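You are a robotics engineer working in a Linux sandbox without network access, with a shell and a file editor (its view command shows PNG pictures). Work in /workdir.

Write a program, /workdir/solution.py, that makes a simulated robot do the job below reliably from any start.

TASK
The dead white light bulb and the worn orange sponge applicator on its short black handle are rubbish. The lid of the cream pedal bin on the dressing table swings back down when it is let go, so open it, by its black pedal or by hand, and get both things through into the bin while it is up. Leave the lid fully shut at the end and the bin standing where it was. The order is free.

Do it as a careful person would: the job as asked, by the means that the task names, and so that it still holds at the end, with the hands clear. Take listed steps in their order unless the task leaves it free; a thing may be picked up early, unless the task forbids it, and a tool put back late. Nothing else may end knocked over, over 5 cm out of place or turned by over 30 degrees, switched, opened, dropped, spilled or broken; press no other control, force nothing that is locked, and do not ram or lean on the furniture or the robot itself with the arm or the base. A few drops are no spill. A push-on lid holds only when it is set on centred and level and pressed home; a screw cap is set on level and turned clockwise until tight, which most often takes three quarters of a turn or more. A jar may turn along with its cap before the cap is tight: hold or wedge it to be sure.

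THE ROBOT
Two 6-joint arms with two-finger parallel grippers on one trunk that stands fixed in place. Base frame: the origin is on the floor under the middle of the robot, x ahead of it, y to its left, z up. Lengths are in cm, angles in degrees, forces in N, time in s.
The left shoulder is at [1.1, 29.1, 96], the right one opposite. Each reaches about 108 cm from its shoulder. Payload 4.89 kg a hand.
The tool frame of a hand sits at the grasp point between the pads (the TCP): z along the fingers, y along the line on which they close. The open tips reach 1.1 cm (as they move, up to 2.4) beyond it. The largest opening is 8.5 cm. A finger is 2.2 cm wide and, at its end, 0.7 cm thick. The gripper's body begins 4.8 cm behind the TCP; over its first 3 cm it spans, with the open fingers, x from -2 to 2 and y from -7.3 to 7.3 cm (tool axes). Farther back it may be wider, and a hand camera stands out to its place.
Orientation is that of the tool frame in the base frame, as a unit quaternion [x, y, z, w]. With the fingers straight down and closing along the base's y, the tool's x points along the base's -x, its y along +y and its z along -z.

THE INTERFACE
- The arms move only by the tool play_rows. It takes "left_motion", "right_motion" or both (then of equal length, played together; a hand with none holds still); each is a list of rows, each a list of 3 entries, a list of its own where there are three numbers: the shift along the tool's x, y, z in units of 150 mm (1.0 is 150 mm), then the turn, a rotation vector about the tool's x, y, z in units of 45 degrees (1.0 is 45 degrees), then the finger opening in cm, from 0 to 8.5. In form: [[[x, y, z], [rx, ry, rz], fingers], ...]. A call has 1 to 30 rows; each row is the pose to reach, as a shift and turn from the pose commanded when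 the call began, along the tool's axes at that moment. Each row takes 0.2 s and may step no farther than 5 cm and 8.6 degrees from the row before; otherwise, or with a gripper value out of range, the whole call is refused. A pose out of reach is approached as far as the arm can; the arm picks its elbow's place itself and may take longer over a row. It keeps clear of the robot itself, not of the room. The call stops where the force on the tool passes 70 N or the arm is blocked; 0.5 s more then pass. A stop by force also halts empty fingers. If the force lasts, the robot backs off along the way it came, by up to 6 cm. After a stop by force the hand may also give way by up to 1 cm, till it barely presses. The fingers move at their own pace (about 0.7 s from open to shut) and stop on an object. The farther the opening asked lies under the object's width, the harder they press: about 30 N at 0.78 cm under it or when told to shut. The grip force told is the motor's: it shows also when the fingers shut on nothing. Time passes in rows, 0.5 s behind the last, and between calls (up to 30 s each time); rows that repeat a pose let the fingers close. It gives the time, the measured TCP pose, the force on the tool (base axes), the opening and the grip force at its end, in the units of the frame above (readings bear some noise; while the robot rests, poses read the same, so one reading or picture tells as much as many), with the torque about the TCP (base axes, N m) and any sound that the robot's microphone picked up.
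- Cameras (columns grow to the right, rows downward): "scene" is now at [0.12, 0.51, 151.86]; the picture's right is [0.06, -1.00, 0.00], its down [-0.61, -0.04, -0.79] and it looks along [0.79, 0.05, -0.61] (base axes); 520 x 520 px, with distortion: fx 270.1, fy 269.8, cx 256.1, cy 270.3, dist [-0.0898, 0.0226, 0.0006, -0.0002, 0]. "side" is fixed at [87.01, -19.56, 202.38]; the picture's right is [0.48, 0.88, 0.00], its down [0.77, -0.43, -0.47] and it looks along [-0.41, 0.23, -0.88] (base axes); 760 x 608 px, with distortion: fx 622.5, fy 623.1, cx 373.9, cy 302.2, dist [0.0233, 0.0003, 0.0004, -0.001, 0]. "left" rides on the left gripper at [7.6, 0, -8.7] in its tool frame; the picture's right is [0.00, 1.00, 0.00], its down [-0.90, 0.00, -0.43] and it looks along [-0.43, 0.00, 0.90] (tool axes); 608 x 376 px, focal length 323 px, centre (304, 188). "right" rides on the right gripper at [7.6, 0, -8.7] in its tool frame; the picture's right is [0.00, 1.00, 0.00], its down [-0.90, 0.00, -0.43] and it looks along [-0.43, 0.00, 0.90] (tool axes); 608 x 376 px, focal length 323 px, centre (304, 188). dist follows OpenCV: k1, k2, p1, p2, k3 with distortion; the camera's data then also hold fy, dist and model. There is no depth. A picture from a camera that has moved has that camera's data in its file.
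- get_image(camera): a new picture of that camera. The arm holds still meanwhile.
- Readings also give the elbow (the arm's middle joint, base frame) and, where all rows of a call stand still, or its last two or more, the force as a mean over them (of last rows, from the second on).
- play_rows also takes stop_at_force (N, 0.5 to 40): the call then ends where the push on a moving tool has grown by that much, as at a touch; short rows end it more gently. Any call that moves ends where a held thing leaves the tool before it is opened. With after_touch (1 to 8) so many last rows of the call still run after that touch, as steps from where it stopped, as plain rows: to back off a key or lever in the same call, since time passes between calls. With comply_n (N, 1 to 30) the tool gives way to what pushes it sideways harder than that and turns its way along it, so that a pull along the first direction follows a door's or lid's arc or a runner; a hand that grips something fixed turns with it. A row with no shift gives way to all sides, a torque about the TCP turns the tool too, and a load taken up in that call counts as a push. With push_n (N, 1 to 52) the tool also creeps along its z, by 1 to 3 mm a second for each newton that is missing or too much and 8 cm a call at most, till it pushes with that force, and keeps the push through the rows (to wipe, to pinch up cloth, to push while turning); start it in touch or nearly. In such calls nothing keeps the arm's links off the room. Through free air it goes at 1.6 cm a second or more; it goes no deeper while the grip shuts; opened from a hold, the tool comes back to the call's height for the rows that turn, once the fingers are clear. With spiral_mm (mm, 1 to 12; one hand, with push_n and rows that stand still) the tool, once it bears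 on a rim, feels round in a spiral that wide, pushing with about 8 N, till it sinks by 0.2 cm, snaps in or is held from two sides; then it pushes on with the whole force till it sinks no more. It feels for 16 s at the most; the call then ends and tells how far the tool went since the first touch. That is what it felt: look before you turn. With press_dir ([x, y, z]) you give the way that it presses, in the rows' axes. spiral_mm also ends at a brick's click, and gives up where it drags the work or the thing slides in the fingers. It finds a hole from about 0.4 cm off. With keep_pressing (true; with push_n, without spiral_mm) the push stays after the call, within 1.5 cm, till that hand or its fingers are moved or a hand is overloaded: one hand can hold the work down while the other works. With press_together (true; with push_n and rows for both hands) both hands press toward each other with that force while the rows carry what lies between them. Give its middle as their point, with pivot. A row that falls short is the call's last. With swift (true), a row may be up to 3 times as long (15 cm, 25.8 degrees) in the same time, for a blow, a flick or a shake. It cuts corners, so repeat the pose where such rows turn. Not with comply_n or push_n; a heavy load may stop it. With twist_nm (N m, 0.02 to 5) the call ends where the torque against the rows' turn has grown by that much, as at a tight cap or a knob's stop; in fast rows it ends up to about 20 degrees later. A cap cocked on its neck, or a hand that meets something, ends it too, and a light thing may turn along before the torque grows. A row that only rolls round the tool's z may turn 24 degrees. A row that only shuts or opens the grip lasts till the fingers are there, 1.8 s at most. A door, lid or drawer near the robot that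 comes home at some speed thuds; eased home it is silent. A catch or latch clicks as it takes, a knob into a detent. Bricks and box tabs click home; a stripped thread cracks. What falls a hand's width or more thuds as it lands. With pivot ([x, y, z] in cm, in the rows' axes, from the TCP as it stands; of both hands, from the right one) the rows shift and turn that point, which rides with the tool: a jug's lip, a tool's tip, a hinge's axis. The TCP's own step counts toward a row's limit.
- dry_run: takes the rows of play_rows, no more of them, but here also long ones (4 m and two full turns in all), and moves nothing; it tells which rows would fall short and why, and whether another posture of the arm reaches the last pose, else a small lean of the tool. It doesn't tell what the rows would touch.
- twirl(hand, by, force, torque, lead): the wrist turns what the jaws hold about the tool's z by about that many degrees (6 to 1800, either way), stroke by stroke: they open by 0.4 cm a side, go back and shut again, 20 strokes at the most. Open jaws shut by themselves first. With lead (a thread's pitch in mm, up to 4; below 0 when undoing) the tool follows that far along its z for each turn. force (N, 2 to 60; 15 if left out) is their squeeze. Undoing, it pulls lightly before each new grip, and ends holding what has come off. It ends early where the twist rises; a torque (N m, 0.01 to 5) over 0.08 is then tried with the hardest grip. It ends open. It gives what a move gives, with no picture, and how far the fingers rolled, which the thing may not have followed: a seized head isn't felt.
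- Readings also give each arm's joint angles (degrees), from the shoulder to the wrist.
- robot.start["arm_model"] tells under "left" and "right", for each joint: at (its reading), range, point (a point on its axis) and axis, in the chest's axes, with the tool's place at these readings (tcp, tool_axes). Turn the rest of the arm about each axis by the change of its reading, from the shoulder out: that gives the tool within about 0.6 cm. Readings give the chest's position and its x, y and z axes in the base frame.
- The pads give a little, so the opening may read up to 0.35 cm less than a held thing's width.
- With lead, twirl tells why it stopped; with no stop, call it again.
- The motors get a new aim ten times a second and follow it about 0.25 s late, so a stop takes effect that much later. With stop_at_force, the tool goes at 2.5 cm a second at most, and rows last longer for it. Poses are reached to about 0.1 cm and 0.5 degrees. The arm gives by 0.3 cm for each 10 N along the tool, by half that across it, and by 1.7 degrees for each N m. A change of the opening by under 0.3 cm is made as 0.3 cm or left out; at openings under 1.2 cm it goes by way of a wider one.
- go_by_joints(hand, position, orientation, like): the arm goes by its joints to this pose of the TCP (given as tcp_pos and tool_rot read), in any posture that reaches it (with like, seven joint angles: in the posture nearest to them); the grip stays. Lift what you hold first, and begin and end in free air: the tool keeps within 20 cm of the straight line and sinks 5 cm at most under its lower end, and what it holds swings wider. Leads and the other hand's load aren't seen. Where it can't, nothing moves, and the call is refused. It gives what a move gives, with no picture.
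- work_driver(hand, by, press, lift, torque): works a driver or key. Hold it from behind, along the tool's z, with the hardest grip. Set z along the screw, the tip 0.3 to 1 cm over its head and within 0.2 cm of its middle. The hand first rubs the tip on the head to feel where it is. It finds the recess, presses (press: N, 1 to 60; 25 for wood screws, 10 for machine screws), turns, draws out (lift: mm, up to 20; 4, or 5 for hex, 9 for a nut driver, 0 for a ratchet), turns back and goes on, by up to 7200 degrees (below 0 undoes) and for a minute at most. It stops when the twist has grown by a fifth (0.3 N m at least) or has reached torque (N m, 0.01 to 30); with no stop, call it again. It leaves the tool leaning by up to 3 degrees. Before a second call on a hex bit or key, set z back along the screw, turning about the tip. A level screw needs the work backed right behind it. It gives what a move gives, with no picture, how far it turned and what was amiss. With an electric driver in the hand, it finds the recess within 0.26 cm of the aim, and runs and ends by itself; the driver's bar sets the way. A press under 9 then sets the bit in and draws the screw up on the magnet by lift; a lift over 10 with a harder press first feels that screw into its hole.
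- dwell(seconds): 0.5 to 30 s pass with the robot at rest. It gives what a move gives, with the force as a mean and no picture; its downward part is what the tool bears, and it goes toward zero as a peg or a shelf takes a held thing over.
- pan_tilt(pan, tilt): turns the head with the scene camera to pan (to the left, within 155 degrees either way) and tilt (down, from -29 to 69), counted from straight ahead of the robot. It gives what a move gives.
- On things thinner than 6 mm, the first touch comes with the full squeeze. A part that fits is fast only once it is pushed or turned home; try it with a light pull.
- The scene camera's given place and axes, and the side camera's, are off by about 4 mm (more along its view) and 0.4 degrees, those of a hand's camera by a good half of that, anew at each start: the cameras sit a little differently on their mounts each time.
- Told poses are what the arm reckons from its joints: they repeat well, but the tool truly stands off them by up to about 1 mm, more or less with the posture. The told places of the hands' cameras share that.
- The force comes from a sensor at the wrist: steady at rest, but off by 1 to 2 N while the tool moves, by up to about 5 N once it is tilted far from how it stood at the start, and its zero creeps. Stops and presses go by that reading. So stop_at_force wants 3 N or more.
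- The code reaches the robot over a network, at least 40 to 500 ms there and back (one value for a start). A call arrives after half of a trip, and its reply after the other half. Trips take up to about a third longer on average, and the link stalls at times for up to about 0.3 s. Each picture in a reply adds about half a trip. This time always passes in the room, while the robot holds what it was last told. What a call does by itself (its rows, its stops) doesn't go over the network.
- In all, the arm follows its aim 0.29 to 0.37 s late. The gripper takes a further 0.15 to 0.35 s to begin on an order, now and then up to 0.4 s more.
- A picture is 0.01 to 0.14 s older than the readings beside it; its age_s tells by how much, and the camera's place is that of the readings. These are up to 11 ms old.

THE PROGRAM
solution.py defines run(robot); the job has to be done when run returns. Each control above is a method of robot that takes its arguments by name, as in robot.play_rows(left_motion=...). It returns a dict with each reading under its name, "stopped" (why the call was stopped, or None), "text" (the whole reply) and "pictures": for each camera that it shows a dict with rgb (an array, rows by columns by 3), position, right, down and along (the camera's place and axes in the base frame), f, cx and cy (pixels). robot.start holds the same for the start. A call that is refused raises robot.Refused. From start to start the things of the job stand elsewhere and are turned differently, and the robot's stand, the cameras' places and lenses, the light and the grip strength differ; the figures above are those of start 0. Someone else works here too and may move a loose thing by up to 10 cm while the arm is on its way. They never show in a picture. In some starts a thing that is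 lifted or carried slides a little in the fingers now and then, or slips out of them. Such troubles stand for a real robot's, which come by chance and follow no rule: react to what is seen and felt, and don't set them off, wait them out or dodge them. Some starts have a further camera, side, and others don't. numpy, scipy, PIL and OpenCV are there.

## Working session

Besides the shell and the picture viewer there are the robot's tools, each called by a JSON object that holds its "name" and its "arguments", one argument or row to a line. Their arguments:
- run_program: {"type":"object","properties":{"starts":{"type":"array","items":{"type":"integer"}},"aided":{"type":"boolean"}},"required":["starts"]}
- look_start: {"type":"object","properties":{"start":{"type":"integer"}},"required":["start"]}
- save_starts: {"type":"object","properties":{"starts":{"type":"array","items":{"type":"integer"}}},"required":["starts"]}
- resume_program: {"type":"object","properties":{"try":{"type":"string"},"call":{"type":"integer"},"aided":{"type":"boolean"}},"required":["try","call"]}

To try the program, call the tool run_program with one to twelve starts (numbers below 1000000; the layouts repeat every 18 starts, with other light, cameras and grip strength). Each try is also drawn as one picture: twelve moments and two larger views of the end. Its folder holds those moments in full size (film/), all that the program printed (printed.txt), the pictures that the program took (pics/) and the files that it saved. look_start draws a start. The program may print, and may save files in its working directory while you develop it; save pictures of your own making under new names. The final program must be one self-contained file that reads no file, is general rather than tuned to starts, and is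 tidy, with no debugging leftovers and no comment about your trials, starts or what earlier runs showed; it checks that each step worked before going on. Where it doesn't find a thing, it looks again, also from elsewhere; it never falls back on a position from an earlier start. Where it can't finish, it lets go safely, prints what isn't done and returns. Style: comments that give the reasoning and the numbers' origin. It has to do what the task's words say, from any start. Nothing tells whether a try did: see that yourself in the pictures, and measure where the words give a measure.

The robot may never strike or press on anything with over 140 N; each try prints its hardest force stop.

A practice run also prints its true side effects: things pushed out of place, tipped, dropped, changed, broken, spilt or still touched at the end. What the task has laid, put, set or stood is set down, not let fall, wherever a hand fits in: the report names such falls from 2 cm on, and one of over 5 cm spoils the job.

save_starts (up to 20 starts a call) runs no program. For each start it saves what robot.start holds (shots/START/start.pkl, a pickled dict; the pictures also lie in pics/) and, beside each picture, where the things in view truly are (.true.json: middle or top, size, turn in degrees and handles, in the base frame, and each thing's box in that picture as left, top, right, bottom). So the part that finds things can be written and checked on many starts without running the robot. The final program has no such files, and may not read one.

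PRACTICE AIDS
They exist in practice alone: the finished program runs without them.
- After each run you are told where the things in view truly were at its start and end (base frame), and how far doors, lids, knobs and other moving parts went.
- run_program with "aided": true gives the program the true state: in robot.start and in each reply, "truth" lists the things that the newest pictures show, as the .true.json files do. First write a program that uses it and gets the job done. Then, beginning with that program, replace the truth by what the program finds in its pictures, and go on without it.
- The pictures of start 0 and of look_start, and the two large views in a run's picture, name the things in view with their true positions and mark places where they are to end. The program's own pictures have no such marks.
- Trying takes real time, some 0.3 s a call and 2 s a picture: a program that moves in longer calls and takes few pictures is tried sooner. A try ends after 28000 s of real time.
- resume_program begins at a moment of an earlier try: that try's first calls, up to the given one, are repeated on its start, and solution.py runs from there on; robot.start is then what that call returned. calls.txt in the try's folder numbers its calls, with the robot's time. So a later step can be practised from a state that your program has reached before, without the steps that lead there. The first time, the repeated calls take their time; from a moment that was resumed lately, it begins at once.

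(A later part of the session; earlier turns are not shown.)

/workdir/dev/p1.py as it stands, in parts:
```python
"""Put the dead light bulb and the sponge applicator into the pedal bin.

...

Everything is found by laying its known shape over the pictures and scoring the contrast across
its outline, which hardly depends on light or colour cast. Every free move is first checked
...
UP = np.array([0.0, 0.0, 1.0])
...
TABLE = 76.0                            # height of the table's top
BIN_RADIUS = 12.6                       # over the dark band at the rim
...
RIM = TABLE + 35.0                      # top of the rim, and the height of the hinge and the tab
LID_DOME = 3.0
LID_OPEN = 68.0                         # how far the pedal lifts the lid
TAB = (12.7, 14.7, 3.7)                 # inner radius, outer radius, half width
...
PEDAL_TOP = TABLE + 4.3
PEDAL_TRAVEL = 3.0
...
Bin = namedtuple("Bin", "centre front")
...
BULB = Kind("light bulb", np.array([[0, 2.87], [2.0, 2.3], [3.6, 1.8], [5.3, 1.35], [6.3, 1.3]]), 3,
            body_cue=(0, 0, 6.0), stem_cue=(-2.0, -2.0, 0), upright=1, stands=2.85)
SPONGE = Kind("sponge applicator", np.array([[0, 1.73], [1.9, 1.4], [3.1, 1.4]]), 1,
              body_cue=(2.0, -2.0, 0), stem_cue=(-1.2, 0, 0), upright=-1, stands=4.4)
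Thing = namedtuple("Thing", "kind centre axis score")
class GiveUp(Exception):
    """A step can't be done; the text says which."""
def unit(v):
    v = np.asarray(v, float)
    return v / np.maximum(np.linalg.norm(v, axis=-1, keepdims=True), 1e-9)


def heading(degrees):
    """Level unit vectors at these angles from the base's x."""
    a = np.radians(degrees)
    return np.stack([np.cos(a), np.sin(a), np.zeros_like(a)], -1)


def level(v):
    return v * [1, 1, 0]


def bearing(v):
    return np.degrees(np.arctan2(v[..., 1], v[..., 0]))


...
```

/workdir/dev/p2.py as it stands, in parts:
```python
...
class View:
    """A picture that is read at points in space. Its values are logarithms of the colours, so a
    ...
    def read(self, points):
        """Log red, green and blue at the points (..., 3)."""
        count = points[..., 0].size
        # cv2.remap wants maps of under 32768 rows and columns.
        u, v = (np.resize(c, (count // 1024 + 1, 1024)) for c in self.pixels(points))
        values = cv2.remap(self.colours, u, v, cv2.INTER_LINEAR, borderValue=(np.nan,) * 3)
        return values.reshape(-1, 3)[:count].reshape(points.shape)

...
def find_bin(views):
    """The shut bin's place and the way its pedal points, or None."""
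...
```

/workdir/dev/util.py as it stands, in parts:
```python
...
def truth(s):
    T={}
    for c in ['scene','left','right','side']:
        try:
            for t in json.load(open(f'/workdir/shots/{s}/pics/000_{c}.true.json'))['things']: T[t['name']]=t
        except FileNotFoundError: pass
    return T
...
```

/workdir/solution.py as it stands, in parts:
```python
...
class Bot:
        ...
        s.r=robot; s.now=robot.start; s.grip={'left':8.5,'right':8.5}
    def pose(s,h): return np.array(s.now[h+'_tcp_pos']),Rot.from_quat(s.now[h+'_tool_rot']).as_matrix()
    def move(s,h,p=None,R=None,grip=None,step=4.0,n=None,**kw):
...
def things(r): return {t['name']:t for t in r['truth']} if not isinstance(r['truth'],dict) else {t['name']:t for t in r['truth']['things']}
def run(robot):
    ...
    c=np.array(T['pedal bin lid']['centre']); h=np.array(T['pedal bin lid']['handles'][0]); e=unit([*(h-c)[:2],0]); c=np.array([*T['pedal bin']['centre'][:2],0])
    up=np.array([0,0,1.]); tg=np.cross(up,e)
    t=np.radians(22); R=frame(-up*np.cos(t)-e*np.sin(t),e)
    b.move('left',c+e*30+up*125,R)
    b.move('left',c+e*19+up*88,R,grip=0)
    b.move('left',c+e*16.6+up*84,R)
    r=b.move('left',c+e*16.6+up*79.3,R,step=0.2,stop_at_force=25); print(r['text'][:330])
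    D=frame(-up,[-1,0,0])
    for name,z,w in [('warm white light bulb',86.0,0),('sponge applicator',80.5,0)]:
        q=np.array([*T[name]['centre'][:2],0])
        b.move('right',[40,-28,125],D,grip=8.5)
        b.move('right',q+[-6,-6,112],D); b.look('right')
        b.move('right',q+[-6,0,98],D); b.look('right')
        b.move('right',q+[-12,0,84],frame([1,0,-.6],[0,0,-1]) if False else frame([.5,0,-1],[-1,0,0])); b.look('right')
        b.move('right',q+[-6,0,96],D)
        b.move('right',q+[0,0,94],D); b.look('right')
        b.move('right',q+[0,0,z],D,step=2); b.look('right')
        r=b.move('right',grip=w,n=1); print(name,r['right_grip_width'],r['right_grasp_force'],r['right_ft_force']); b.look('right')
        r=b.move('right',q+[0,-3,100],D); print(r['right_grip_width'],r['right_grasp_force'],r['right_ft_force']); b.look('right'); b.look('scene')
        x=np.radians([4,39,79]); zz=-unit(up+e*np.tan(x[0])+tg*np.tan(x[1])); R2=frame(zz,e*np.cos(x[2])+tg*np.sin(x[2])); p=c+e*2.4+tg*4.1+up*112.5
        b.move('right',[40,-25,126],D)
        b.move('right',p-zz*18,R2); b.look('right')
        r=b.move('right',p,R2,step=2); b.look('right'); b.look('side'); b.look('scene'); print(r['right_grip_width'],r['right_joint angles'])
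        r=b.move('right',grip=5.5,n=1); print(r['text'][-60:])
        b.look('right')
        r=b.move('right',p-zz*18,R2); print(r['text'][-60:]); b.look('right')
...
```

View /tmp/z.png

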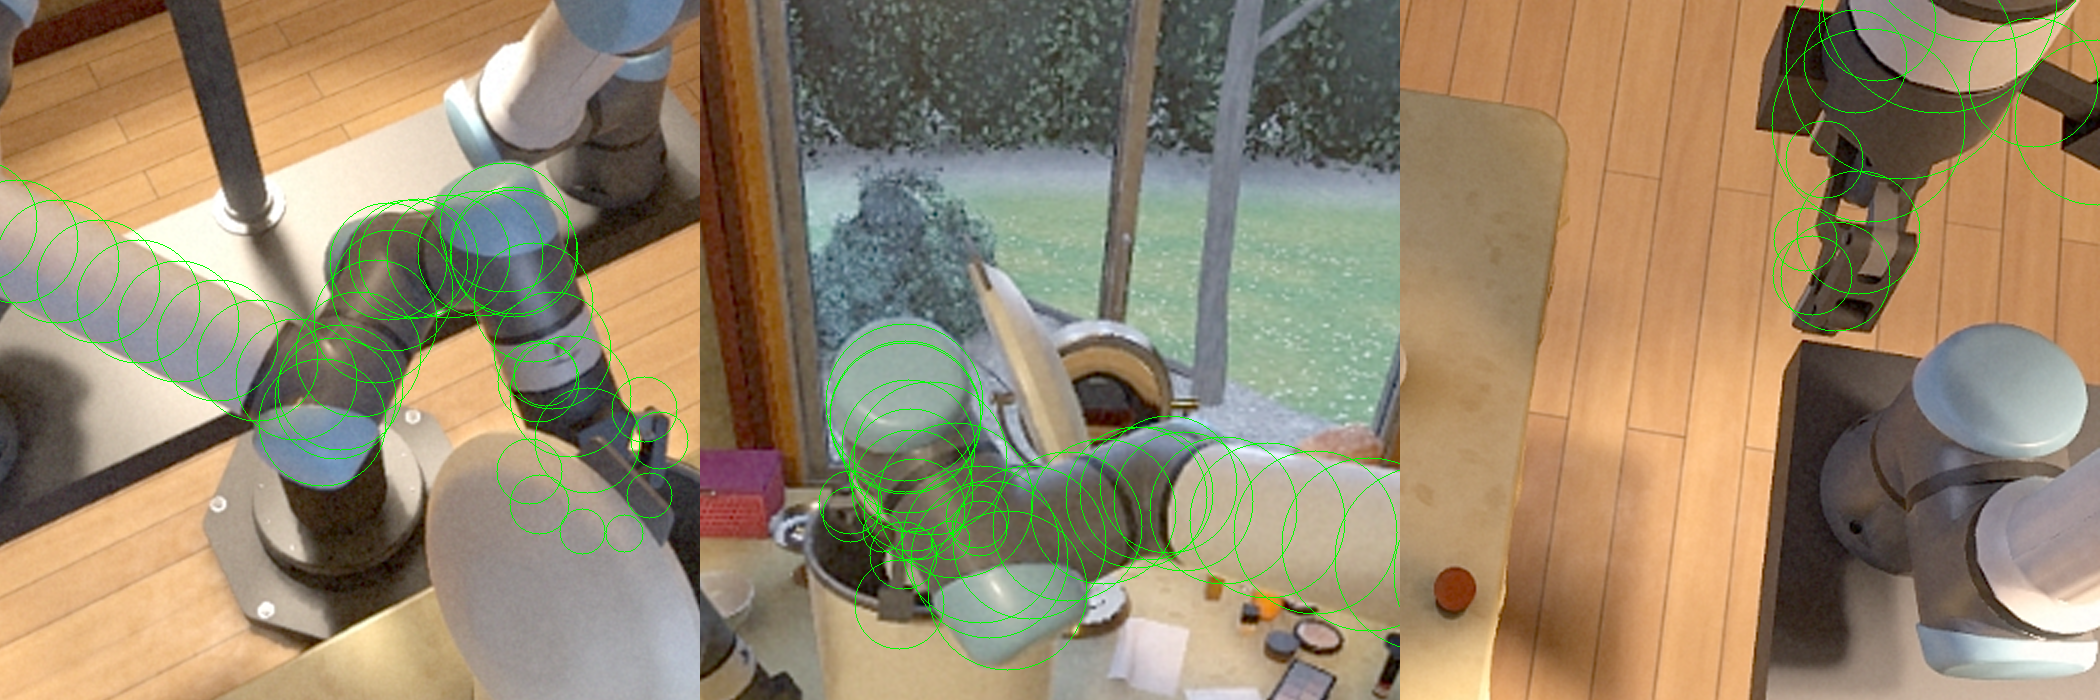

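```bash
cd /workdir/dev; cat > p4.py <<'E'
# ---------------------------------------------------------------------------------- moving

# The columns of `axes` are the tool's x, y and z. Both fields may hold a whole array of poses.
Pose = namedtuple("Pose", "position axes")

OPEN, SHUT = 8.5, 0.0
MARGIN = 2.5            # kept from all obstacles: several times the error of the pictures
TOUCH = 6.0             # N; safely over the 1 to 2 N that the sensor is off by in motion

# Link lengths from robot.start["arm_model"]. The tool's axis runs SIDE_STEP inboard of the plane
# in which the forearm swings.
UPPER_ARM, FOREARM, SIDE_STEP, WRIST_LINK, TOOL_LENGTH = 42.5, 39.2, 13.4, 10.0, 24.2
# Balls (x, y, z, radius; tool frame) round the knuckles, the gripper's body, its connector, the
# camera with its bracket, and the last wrist joint.
HAND_BALLS = np.array([[0, 5.2, -5, 2.3], [0, -5.2, -5, 2.3], [0, 5, -8, 2.5], [0, -5, -8, 2.5],
                       [0, 0, -8, 4], [-3, 0, -12, 3], [8, 0, -10, 3], [5, 0, -12, 2.5],
                       *[[0, 0, z, 4.5] for z in (-12, -16, -20, -23, -26)]])


def tool_axes(z, x):
    """The tool's axes with the fingers along z and the camera's side as near to x as can be."""
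    z, x = np.broadcast_arrays(unit(z), x)
    y = unit(np.cross(z, x))
    return np.stack([np.cross(y, z), y, z], -1)


def leaning(tilt, towards):
    """The tool's z when it points down with the wrist leaning by `tilt` to a level direction."""
    tilt = np.radians(tilt)[..., None]
    return -UP * np.cos(tilt) - towards * np.sin(tilt)


def backed_off(pose, distance):
    return Pose(pose.position - np.asarray(distance)[..., None] * pose.axes[..., 2], pose.axes)


def turn_between(a, b):
    """Rotation vector, in a's tool axes, from pose a to pose b."""
    return Rotation.from_matrix(a.axes.T @ b.axes).as_rotvec(degrees=True)


def between(a, b, shares):
    """Poses on the straight move from a to b."""
    shares = np.asarray(shares)[..., None]
    turns = Rotation.from_rotvec(shares * turn_between(a, b), degrees=True).as_matrix()
    return Pose(a.position + shares * (b.position - a.position), a.axes @ turns)


def steps_between(a, b, length, angle):
    return int(max(1, np.ceil(np.linalg.norm(b.position - a.position) / length),
                   np.ceil(np.linalg.norm(turn_between(a, b)) / angle)))


def combinations(*values):
    """All combinations of the values, as one flat array for each."""
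    return [v.ravel() for v in np.meshgrid(*values, indexing="ij")]


def bin_distance(points, bin_, lid_up):
    """Distance from the points to the bin's wall, lid and tab."""
    points = points - bin_.centre
    radius, over = np.hypot(points[..., 0], points[..., 1]), np.maximum(points[..., 2] - RIM, 0)
    # The wall with its liner is 1.2 thick; the inside is free only while the lid is up.
    aside = np.abs(radius - BIN_RADIUS + 0.6) if lid_up else radius - BIN_RADIUS + 0.6
    wall = np.hypot(np.maximum(aside - 0.6, 0), over)
    angle = np.radians(LID_OPEN if lid_up else 0)
    to_tab = bin_.front * np.cos(angle) + UP * np.sin(angle)
    sideways = np.cross(UP, bin_.front)
    lid_centre = RIM * UP + BIN_RADIUS * (to_tab - bin_.front)
    lid_axes = np.stack([to_tab, sideways, np.cross(to_tab, sideways)], 1)
    u, v, w = np.moveaxis((points - lid_centre) @ lid_axes, -1, 0)
    lid = np.hypot(np.maximum(np.hypot(u, v) - BIN_RADIUS, 0),
                   np.maximum(np.abs(w - LID_DOME / 2) - LID_DOME / 2, 0))
    tab = np.hypot(np.hypot(np.maximum(np.abs(u - TAB[0]) - (TAB[1] - TAB[0]), 0),
                            np.maximum(np.abs(v) - TAB[2], 0)), w)
    return np.minimum(np.minimum(wall, lid), tab)


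class Arm:
    """One arm: its readings, its ball model and its straight moves."""

    def __init__(self, robot, hand, readings):
        self.robot, self.hand, self.readings = robot, hand, readings
        self.outward = 1 if hand == "left" else -1
        self.base = np.add(readings["chest position"], readings["arm_model"][hand]["point"][0])
        self.home = self.pose
        self.opening = OPEN                 # as last commanded
        self.load = np.zeros((0, 4))        # balls round what the hand holds, in the tool frame

    @property
    def pose(self):
        return Pose(np.array(self.readings[f"{self.hand}_tcp_pos"]),
                    Rotation.from_quat(self.readings[f"{self.hand}_tool_rot"]).as_matrix())

    @property
    def width(self):
        return self.readings[f"{self.hand}_grip_width"]

    @property
    def upward_force(self):
        return self.readings[f"{self.hand}_ft_force"][2]

    def balls(self, pose, opening):
        """Centres (..., k, 3) and radii (k) of balls round the arm from the elbow on, and whether
        the arm reaches each pose with its joints well inside their ranges."""
        x, z = pose.axes[..., 0], pose.axes[..., 2]
        wrist = pose.position - TOOL_LENGTH * z
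        span = np.linalg.norm(level(wrist - self.base), axis=-1)
        swing = np.degrees(np.arcsin(np.minimum(SIDE_STEP / span, 1)))
        ahead = heading(bearing(wrist - self.base) + self.outward * swing)
        inboard = self.outward * np.cross(ahead, UP)
        link = unit(self.outward * np.cross(inboard, z))
        knee = wrist - WRIST_LINK * link
        forearm_end = knee - SIDE_STEP * inboard
        reach = np.linalg.norm(forearm_end - self.base, axis=-1)
        cosine = (UPPER_ARM ** 2 + reach ** 2 - FOREARM ** 2) / (2 * UPPER_ARM * reach)
        line = unit(forearm_end - self.base)
        lift = np.arccos(np.clip(cosine, -1, 1))[..., None]
        elbow = self.base + UPPER_ARM * (line * np.cos(lift)
                                         + self.outward * np.cross(inboard, line) * np.sin(lift))
        # Neither stretched nor folded, 30 degrees off the wrist's singularity, roll under 160.
        reached = ((reach > 20) & (reach < UPPER_ARM + FOREARM - 1) & (span > SIDE_STEP + 5)
                   & (np.abs((inboard * z).sum(-1)) < 0.87) & ((link * x).sum(-1) < 0.94))

        pad = opening / 2 + 0.4
        fingers = [[0, s * (pad + out), depth, r] for s in (-1, 1)
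                   for out, depth, r in ((0, 1, 1.2), (0.5, -1.5, 1.7))]
        hand = np.vstack([fingers, HAND_BALLS, self.load])
        # The joints' housings stand out 6.5 past their centres.
        links = np.concatenate([np.linspace(a, b, n, axis=-2) for a, b, n in (
            (wrist, knee - 2 * link, 4), (knee, forearm_end - 2 * inboard, 5),
            (forearm_end, elbow, 10))], -2)
        centres = pose.position[..., None, :] + hand[:, :3] @ np.swapaxes(pose.axes, -1, -2)
        return (np.concatenate([centres, links], -2),
                np.append(hand[:, 3], np.full(links.shape[-2], 4.6)), reached)

    def play(self, goal, rows, **options):
        """Moves straight to the goal in so many rows; gives why it was stopped, or None. Rows
        count from the commanded pose, so a push that the hand exerts is kept on top."""
        start = self.pose
        shift = start.axes.T @ (goal.position - start.position) / 15 / rows
        turn = turn_between(start, goal) / 45 / rows
        while rows > 0:
            motion = [[(k * shift).tolist(), (k * turn).tolist(), self.opening]
                      for k in range(1, min(rows, 30) + 1)]
            self.readings.update(self.robot.play_rows(**{f"{self.hand}_motion": motion}, **options))
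            if self.readings["stopped"]:
                return self.readings["stopped"]
            shift = Rotation.from_rotvec(-30 * 45 * turn, degrees=True).apply(shift)
            rows -= 30
        return None

    def move(self, goal, step=3.5, **options):
        return self.play(goal, steps_between(self.pose, goal, step, 7), **options)

    def lower(self, distance, step, **options):
        pose = self.pose
        return self.move(Pose(pose.position - distance * UP, pose.axes), step, **options)

    def grip(self, opening):
        self.opening = float(opening)
        self.play(self.pose, 1)

    def look(self):
        return View(self.robot.get_image(camera=self.hand)["pictures"][self.hand], True)


class Planner:
    """Chooses poses and ways that keep an arm off the bin, the other arm and known things."""

    def __init__(self, arms, bin_):
        self.arms, self.bin = arms, bin_
        self.lid_up = False
        self.bystanders = np.zeros((0, 4))      # balls round a thing that isn't being picked up

    def clearance(self, arm, pose, opening=None):
        centres, radii, reached = arm.balls(pose, arm.width if opening is None else opening)
        gaps = (bin_distance(centres, self.bin, self.lid_up) - radii).min(-1)
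        gaps[~reached] = -np.inf
        other, = (a for a in self.arms if a is not arm)
        obstacles = np.vstack([np.column_stack(other.balls(other.pose, other.width)[:2]),
                               self.bystanders])
        free = gaps > 0
        for *centre, radius in obstacles:
            distance = np.linalg.norm(centres[free] - centre, axis=-1) - radii - radius
            gaps[free] = np.minimum(gaps[free], distance.min(-1))
        return gaps

    def choose(self, arm, poses, cost, run_up=0.0, opening=None, margin=MARGIN):
        """The cheapest of the poses that is clear, as is a straight `run_up` to it along the
        fingers; gives its index, or None."""
        run_up = np.broadcast_to(run_up, cost.shape)
        for batch in np.array_split(np.argsort(cost, kind="stable"), len(cost) // 500 + 1):
            for share in np.linspace(0, 1, int(run_up.max() / 2) + 1):
                pose = Pose(poses.position[batch], poses.axes[batch])
                gaps = self.clearance(arm, backed_off(pose, share * run_up[batch]), opening)
                batch = batch[gaps >= margin]
            if len(batch):
                return batch[0]
        return None

    def way(self, arm, goal):
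        """Poses to pass through to the goal: straight if that is clear, else by the shortest
        detour over one point round or above the bin."""
        start = arm.pose
        ends = Pose(*map(np.stack, zip(start, goal)))
        margin = min(MARGIN, self.clearance(arm, ends).min() - 0.3)

        def is_clear(a, b):
            shares = np.linspace(0, 1, steps_between(a, b, 1.5, 4) + 1)
            return self.clearance(arm, between(a, b, shares)).min() >= margin

        if margin > 0 and is_clear(start, goal):
            return [goal]
        angle, radius, height = combinations(np.arange(0, 360, 15), [12, 18, 23, 29, 38],
                                             RIM + np.array([-10, 0, 7, 14, 22, 33]))
        points = self.bin.centre + heading(angle) * radius[:, None] + height[:, None] * UP
        # Behind the bin and the things stands clutter that isn't modelled, and lower than the
        # move's ends may stand other things.
        points = points[(points[:, 0] <= ends.position[:, 0].max())
                        & (points[:, 2] >= ends.position[:, 2].min())]
        lengths = np.linalg.norm(points[:, None] - ends.position, axis=-1).sum(-1)
        for point in points[np.argsort(lengths)] if margin > 0 else ():
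            for share in (1.0, 0.5, 0.0):
                via = Pose(point, between(start, goal, share).axes)
                if is_clear(via, goal) and is_clear(start, via):
                    return [via, goal]
        return None


E
cat > p5.py <<'E'
# ---------------------------------------------------------------------------------- the job

PRESS_TILT = 22.0       # leans the wrist well off the bin's wall
PRESS_RADIUS = 17.2     # of the TCP, which puts the shut fingers' leading edge mid-pedal
PRESS_REACH = 2.65      # that edge lies so far under the TCP
HOVER = TABLE + 15      # the TCP's height at which open fingers pass over a standing bulb
CAMERA_AT, CAMERA_ALONG = np.array([7.6, 0, -8.7]), unit([-0.43, 0, 0.9])       # tool frame
TOWARDS_ROBOT = heading(180.0)


def thing_balls(thing):
    along, radii = thing.kind.balls.T
    return np.column_stack([thing.centre + along[:, None] * thing.axis, radii])


class Job:
    def __init__(self, robot):
        self.robot = robot
        self.readings = dict(robot.start)
        self.presser, self.picker = (Arm(robot, hand, self.readings) for hand in ("left", "right"))
        self.planner = None
        self.pedal_rest = None      # the TCP's height at first touch, while the pedal is held

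    def go(self, arm, goal):
        """A free move; gives False, with nothing moved, if there is no clear way."""
        way = self.planner.way(arm, goal)
        for pose in way or ():
            stopped = arm.move(pose)
            if len(arm.load) and arm.width < 1:
                return False
            if stopped or np.linalg.norm(arm.pose.position - pose.position) > 1:
                raise GiveUp(f"the {arm.hand} hand didn't get where it was sent: {stopped}")
        return way is not None

    def scene(self):
        return View(self.robot.get_image(camera="scene")["pictures"]["scene"], False)

    def locate_bin(self):
        pictures = self.robot.start["pictures"]
        bin_ = find_bin([View(pictures[c], c != "scene") for c in ("scene", "left", "right")])
        self.planner = Planner((self.presser, self.picker), bin_)

    def over_pedal(self, radius, height):
        centre, front = self.planner.bin
        return Pose(centre + radius * front + height * UP,
                    tool_axes(leaning(PRESS_TILT, front), front))

    def open_lid(self):
        arm = self.presser
        for attempt in range(3):
            self.go(arm, self.over_pedal(29, RIM + 12))
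            bin_ = find_bin([arm.look()])
            moved = np.linalg.norm(bin_.centre - self.planner.bin.centre)
            self.planner.bin = bin_
            if moved < 1.5:
                break
        arm.opening = SHUT
        self.go(arm, self.over_pedal(20, PEDAL_TOP + PRESS_REACH + 7))
        arm.move(self.over_pedal(PRESS_RADIUS, PEDAL_TOP + PRESS_REACH + 1.5), 1.5)
        unloaded = arm.upward_force
        arm.lower(3, 0.2, stop_at_force=3)
        self.pedal_rest = arm.pose.position[2]
        arm.lower(PEDAL_TRAVEL, 0.25)
        for _ in range(10):
            before = arm.pose.position[2]
            arm.lower(0.25, 0.15)
            print('pedal', self.pedal_rest, arm.pose.position[2], arm.upward_force - unloaded)
            if before - arm.pose.position[2] < 0.08:
                break
        self.planner.lid_up = True

    def shut_lid(self):
        arm = self.presser
        arm.lower(arm.pose.position[2] - self.pedal_rest + 0.3, 0.15)
        print(arm.pose.position[2], arm.upward_force, self.readings['text'][-30:])
        for k in range(4):
            arm.lower(-0.3, 0.0101)
            print(arm.pose.position[2], arm.upward_force, self.readings['text'][-30:])
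        self.planner.lid_up = False
        arm.move(self.over_pedal(20, PEDAL_TOP + PRESS_REACH + 7))

    def view_of(self, target, distance, aside):
        """Takes the picker's camera to so far from the target, on the robot's side of it and by
        about the angle `aside` off the straight way, and gives its picture or None."""
        arm = self.picker
        turn, slant, further = combinations(np.arange(-60, 61, 15), [30, 20, 40], [0, 8, 16])
        sight = leaning(slant, heading(180 + aside + turn))
        axes = tool_axes(leaning(slant - 25.5, heading(180 + aside + turn)), heading(180 + aside + turn))
        poses = Pose(target - sight * (distance + further)[:, None] - axes @ CAMERA_AT, axes)
        i = self.planner.choose(arm, poses, np.abs(turn) + np.abs(slant - 30) + 3 * further, margin=4)
        if i is not None and self.go(arm, Pose(poses.position[i], poses.axes[i])):
            return arm.look()
        return None

    def grasp_for(self, thing):
        kind, standing = thing.kind, abs(thing.axis[2]) > 0.9
        if standing and kind is BULB:
            point, width = thing.centre + 7.4 * UP, 2 * kind.balls[-1, 1]
        else:
            point, width = thing.centre.copy(), 2 * kind.balls[0, 1]
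            point[2] = max(point[2] - 0.3, TABLE + 2.8)
        yaws = np.arange(0, 360, 15) if standing else bearing(thing.axis) + np.array([0, 180])
        yaw, off, tilt = combinations(yaws, [0] if standing else [0, -15, 15], [0, 12, 24])
        axes = tool_axes(leaning(tilt, unit(level(point - self.planner.bin.centre))), heading(yaw + off))
        poses = Pose(np.tile(point, (len(yaw), 1)), axes)
        cost = np.abs((yaw + off) % 360 - 180) + 5 * tilt + 8 * np.abs(off)
        run_up = (HOVER - point[2]) / np.cos(np.radians(tilt))
        opening = min(OPEN, width + 3.5)
        for margin in (MARGIN, 1.5, 0.7):
            i = self.planner.choose(self.picker, poses, cost, run_up, opening, margin)
            if i is not None:
                return Pose(point, axes[i]), run_up[i], width, opening

    def pick(self, thing):
        arm = self.picker
        grasp, run_up, width, opening = self.grasp_for(thing)
        self.go(arm, backed_off(grasp, run_up))
        thing = self.confirm(thing, arm.look())
        if thing is None:
            return False
        grasp, run_up, width, opening = self.grasp_for(thing)
        arm.opening = opening
        self.go(arm, backed_off(grasp, run_up))
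        stopped = arm.move(grasp, 0.5, stop_at_force=TOUCH)
        arm.grip(SHUT)
        print('grasp', thing.kind.name, stopped, arm.width, self.readings['right_grasp_force'], self.readings['right_ft_force'])
        balls = thing_balls(thing)
        arm.load = np.column_stack([(balls[:, :3] - grasp.position) @ grasp.axes, balls[:, 3] + 0.5])
        stopped = arm.move(backed_off(grasp, 8), 2)
        print('lifted', stopped, arm.width)
        return arm.width > 1

    def release_pose(self):
        arm, (centre, front) = self.picker, self.planner.bin
        tilt, lean, roll, ahead, aside, depth = combinations(
            [15, 25, 35, 45], np.arange(-90, 91, 15), np.arange(-135, 136, 45),
            [-2, 0, 2, 4], [-4, -2, 0, 2, 4], np.arange(-2, 13, 2))
        z = leaning(tilt, heading(bearing(front) + lean))
        axes = tool_axes(z, heading(180 + roll))
        position = (centre + ahead[:, None] * front + aside[:, None] * np.cross(UP, front)
                    + (RIM - depth)[:, None] * UP)
        load = position[:, None] + arm.load[:, :3] @ np.swapaxes(axes, 1, 2)
        run_up = (RIM + MARGIN - (load[..., 2] - arm.load[:, 3]).min(1)) / -z[:, 2]
        cost = np.abs(roll) / 30 + np.hypot(ahead, aside) / 4 + tilt / 20 - depth
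        i = self.planner.choose(arm, Pose(position, axes), cost, run_up, arm.width + 2.5)
        print('release', tilt[i], lean[i], roll[i], ahead[i], aside[i], depth[i], run_up[i])
        return Pose(position[i], axes[i]), run_up[i]

    def put_in(self):
        arm = self.picker
        release, run_up = self.release_pose()
        entry = backed_off(release, run_up)
        if not self.go(arm, entry):
            print('lost or no way', arm.pose.position, arm.width, self.readings['stopped'])
            return False
        print('entry', arm.width)
        stopped = arm.move(release, 0.5, stop_at_force=TOUCH)
        print('in', stopped, arm.width)
        arm.grip(min(OPEN, arm.width + 2.5))
        print(self.readings['text'][-30:])
        arm.load = arm.load[:0]
        arm.move(entry, 2.5)
        arm.opening = OPEN
        return True

    def view_into_bin(self):
        arm, (centre, front) = self.picker, self.planner.bin
        ahead, height, yaw, pitch = combinations([2, 5], [13, 17, 22], np.arange(0, 360, 15), [10, 18, 25])
        camera = centre + ahead[:, None] * front + (RIM + height)[:, None] * UP
        axes = tool_axes(leaning(pitch, -heading(yaw)), heading(yaw))
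        poses = Pose(camera - axes @ CAMERA_AT, axes)
        turn = np.degrees(Rotation.from_matrix(arm.pose.axes.T @ axes).magnitude())
        i = self.planner.choose(arm, poses, turn / 10 + height + ahead - pitch / 3, opening=OPEN)
        print('peek', ahead[i], height[i], yaw[i], pitch[i])
        if i is not None and self.go(arm, Pose(poses.position[i], poses.axes[i])):
            return arm.look()


E
cat > d1.py <<'E'
import pickle, time
NAMES={'light bulb':'warm white light bulb','sponge applicator':'sponge applicator'}
class Spy:
    def __init__(s,r): s.r=r; s.start=r.start; s.Refused=r.Refused; s.log=[]; s.T={t['name']:t for t in r.start['truth']}; s.tag=''
    def __getattr__(s,n): return getattr(s.r,n)
    def get_image(s,camera):
        r=s.r.get_image(camera=camera); T={t['name']:t for t in r['truth']}; s.T.update(T)
        p=dict(r['pictures'][camera]); p['rgb']=cv2.imencode('.png',p['rgb'])[1]
        s.log.append((s.tag,camera,p,T)); return r
def true_thing(spy,kind):
    t=spy.T[NAMES[kind.name]]
    print('truth',t)
    if t['tilt']<10: return Thing(kind,np.array([*t['centre'][:2],TABLE+kind.stands]),kind.upright*UP,1)
def run(robot):
    spy=Spy(robot); job=Job(spy)
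    try:
        job.locate_bin(); spy.tag='bin'; job.open_lid(); print(job.planner.bin, spy.T['pedal bin'])
        spy.tag='open'; job.scene()
        def confirm(thing,view):
            t=true_thing(spy,thing.kind)
            return t if np.linalg.norm(t.centre-thing.centre)<1 else None
        job.confirm=confirm
        for kind in (BULB,SPONGE):
            for attempt in range(3):
                spy.tag='survey'
                for a in (-20,20): job.view_of(np.array([58,-32,TABLE]),55,a)
                t=true_thing(spy,kind)
                if t is None: break
                spy.tag='near'
                for a in (25,-25): job.view_of(t.centre,32,a)
                t=true_thing(spy,kind); spy.tag='hover'
                if not job.pick(t):
                    job.picker.load=job.picker.load[:0]; job.picker.grip(OPEN); continue
                if not job.put_in():
                    job.picker.load=job.picker.load[:0]; job.picker.grip(OPEN); continue
                spy.tag='inside'; job.view_into_bin(); break
        job.go(job.picker,job.picker.home)
        job.shut_lid()
        job.presser.opening=OPEN
        job.go(job.presser,job.over_pedal(29,RIM+12)); spy.tag='shut'; job.presser.look(); job.scene()
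    finally:
        pickle.dump(spy.log,open('log.pkl','wb'))
E
cat p1.py p2.py p3.py p4.py p5.py d1.py > ../solution.py
cat > fake.py <<'E'
# kinematic stand-in for the robot, to check the planner offline
exec(''.join(open(f).read() for f in ['p1.py','p2.py','p3.py','p4.py','p5.py']))
from util import load,truth
import time,sys
class Fake:
    class Refused(Exception): pass
    def __init__(s,n): s.start=load(n); s.now=dict(s.start); s.rows=0; s.width=None
    def play_rows(s,**k):
        for h in ('left','right'):
            m=k.get(h+'_motion')
            if m:
                assert np.linalg.norm(m[0][0])*15<=5 and np.linalg.norm(m[0][1])*45<=8.6
                R=Rotation.from_quat(s.now[h+'_tool_rot']); s.now[h+'_tcp_pos']=list(s.now[h+'_tcp_pos']+R.apply(np.array(m[-1][0])*15))
                s.now[h+'_tool_rot']=list((R*Rotation.from_rotvec(np.array(m[-1][1])*45,degrees=True)).as_quat()); s.now[h+'_grip_width']=max(m[-1][2],2.7 if h=='right' else 0); s.rows+=len(m)
        return dict(s.now)
    def get_image(s,camera): return s.start
for n in range(18):
    r=Fake(n); job=Job(r); T=truth(n); t0=time.time()
    job.planner=Planner((job.presser,job.picker),Bin(np.array([*T['pedal bin']['centre'][:2],0]),heading(T['pedal bin']['yaw']-90.)))
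    w=job.planner.way
    def way(a,g):
        t=time.time();x=w(a,g)
        if x is None or len(x)>1: print('  way',a.hand,a.pose.position.round(),g.position.round(),None if x is None else x[0].position.round(),round(time.time()-t,1))
        return x
    job.planner.way=way; print('---',n,job.planner.bin.centre,bearing(job.planner.bin.front))
    job.go(job.presser,job.over_pedal(29,RIM+12)); job.presser.opening=0; job.go(job.presser,job.over_pedal(20,90)); job.presser.move(job.over_pedal(17.2,80)); job.planner.lid_up=True
    job.confirm=lambda t,v:t
    for kind,nm in ((BULB,'warm white light bulb'),(SPONGE,'sponge applicator')):
        t=Thing(kind,np.array([*T[nm]['centre'][:2],TABLE+kind.stands]),kind.upright*UP,1)
        for a in (-20,20): assert job.view_of(np.array([58,-32,TABLE]),55,a)
        for a in (25,-25): assert job.view_of(t.centre,32,a)
        job.pick(t); job.put_in(); job.view_into_bin()
    job.go(job.picker,job.picker.home); print('  t',round(time.time()-t0,1),r.rows)
E
python3 fake.py | grep -v -E 'grasp|lifted|^entry|^in |head pan|^$|\]\]$' | cut -c1-110 | head -150
```

```text
--- 0 [63.6  6.   0. ] 100.99999999999999
release 35 90 0 4 4 -2 12.124397658506842
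  way right [ 60. -28.  94.] [ 52.   8. 123.] [ 44.  -6. 125.] 0.2
peek 2 17 0 25
  way right [ 52.   8. 123.] [ 60.   8. 117.] None 0.8
  way right [ 49. -14.  98.] [ 59. -18.  91.] [ 49. -19. 101.] 0.0
release 35 90 0 4 4 -2 5.7298590130274984
  way right [ 59. -18.  88.] [ 56.   9. 118.] [ 38.  -9. 118.] 0.4
peek 2 17 0 25
  way right [ 56.   9. 118.] [ 60.   8. 117.] None 0.9
  way right [ 56.   9. 118.] [ 35. -16. 146.] [ 46.   1. 125.] 0.0
  t 4.4 242
--- 1 [65.9 10.8  0. ] 108.00000000000001
  way left [ 37.  11. 146.] [ 57.  38. 123.] None 0.0
  way left [ 37.  11. 146.] [60. 30. 90.] None 0.0
release 25 90 0 4 4 -2 11.670072546384858
  way right [ 57. -40.  94.] [ 56.  12. 124.] [ 49.   6. 125.] 0.2
]
peek 2 13 15 18
  way right [ 56.  12. 124.] [ 61.  12. 113.] None 0.7
  way right [ 56.  12. 124.] [ 40. -25. 116.] [ 46.  -1. 118.] 0.0
release 25 75 0 2 4 -2 5.448107005509986
  way right [ 57. -53.  88.] [ 59.  11. 118.] [ 49.   6. 118.] 0.1
]
peek 2 13 15 18
  way right [ 59.  11. 118.] [ 61.  12. 113.] None 0.7
  way right [ 59.  11. 118.] [ 36. -15. 146.] [ 54.  11. 125.] 0.1
  t 3.9 240
--- 2 [57.5 13.9  0. ] 130.0
  way right [ 37. -10. 146.] [ 40. -25. 116.] None 0.0Traceback (most recent call last):
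  File "/workdir/dev/fake.py", line 30, in <module>
    for a in (-20,20): assert job.view_of(np.array([58,-32,TABLE]),55,a)
                              ~~~~~~~~~~~^^^^^^^^^^^^^^^^^^^^^^^^^^^^^^^
AssertionError
```

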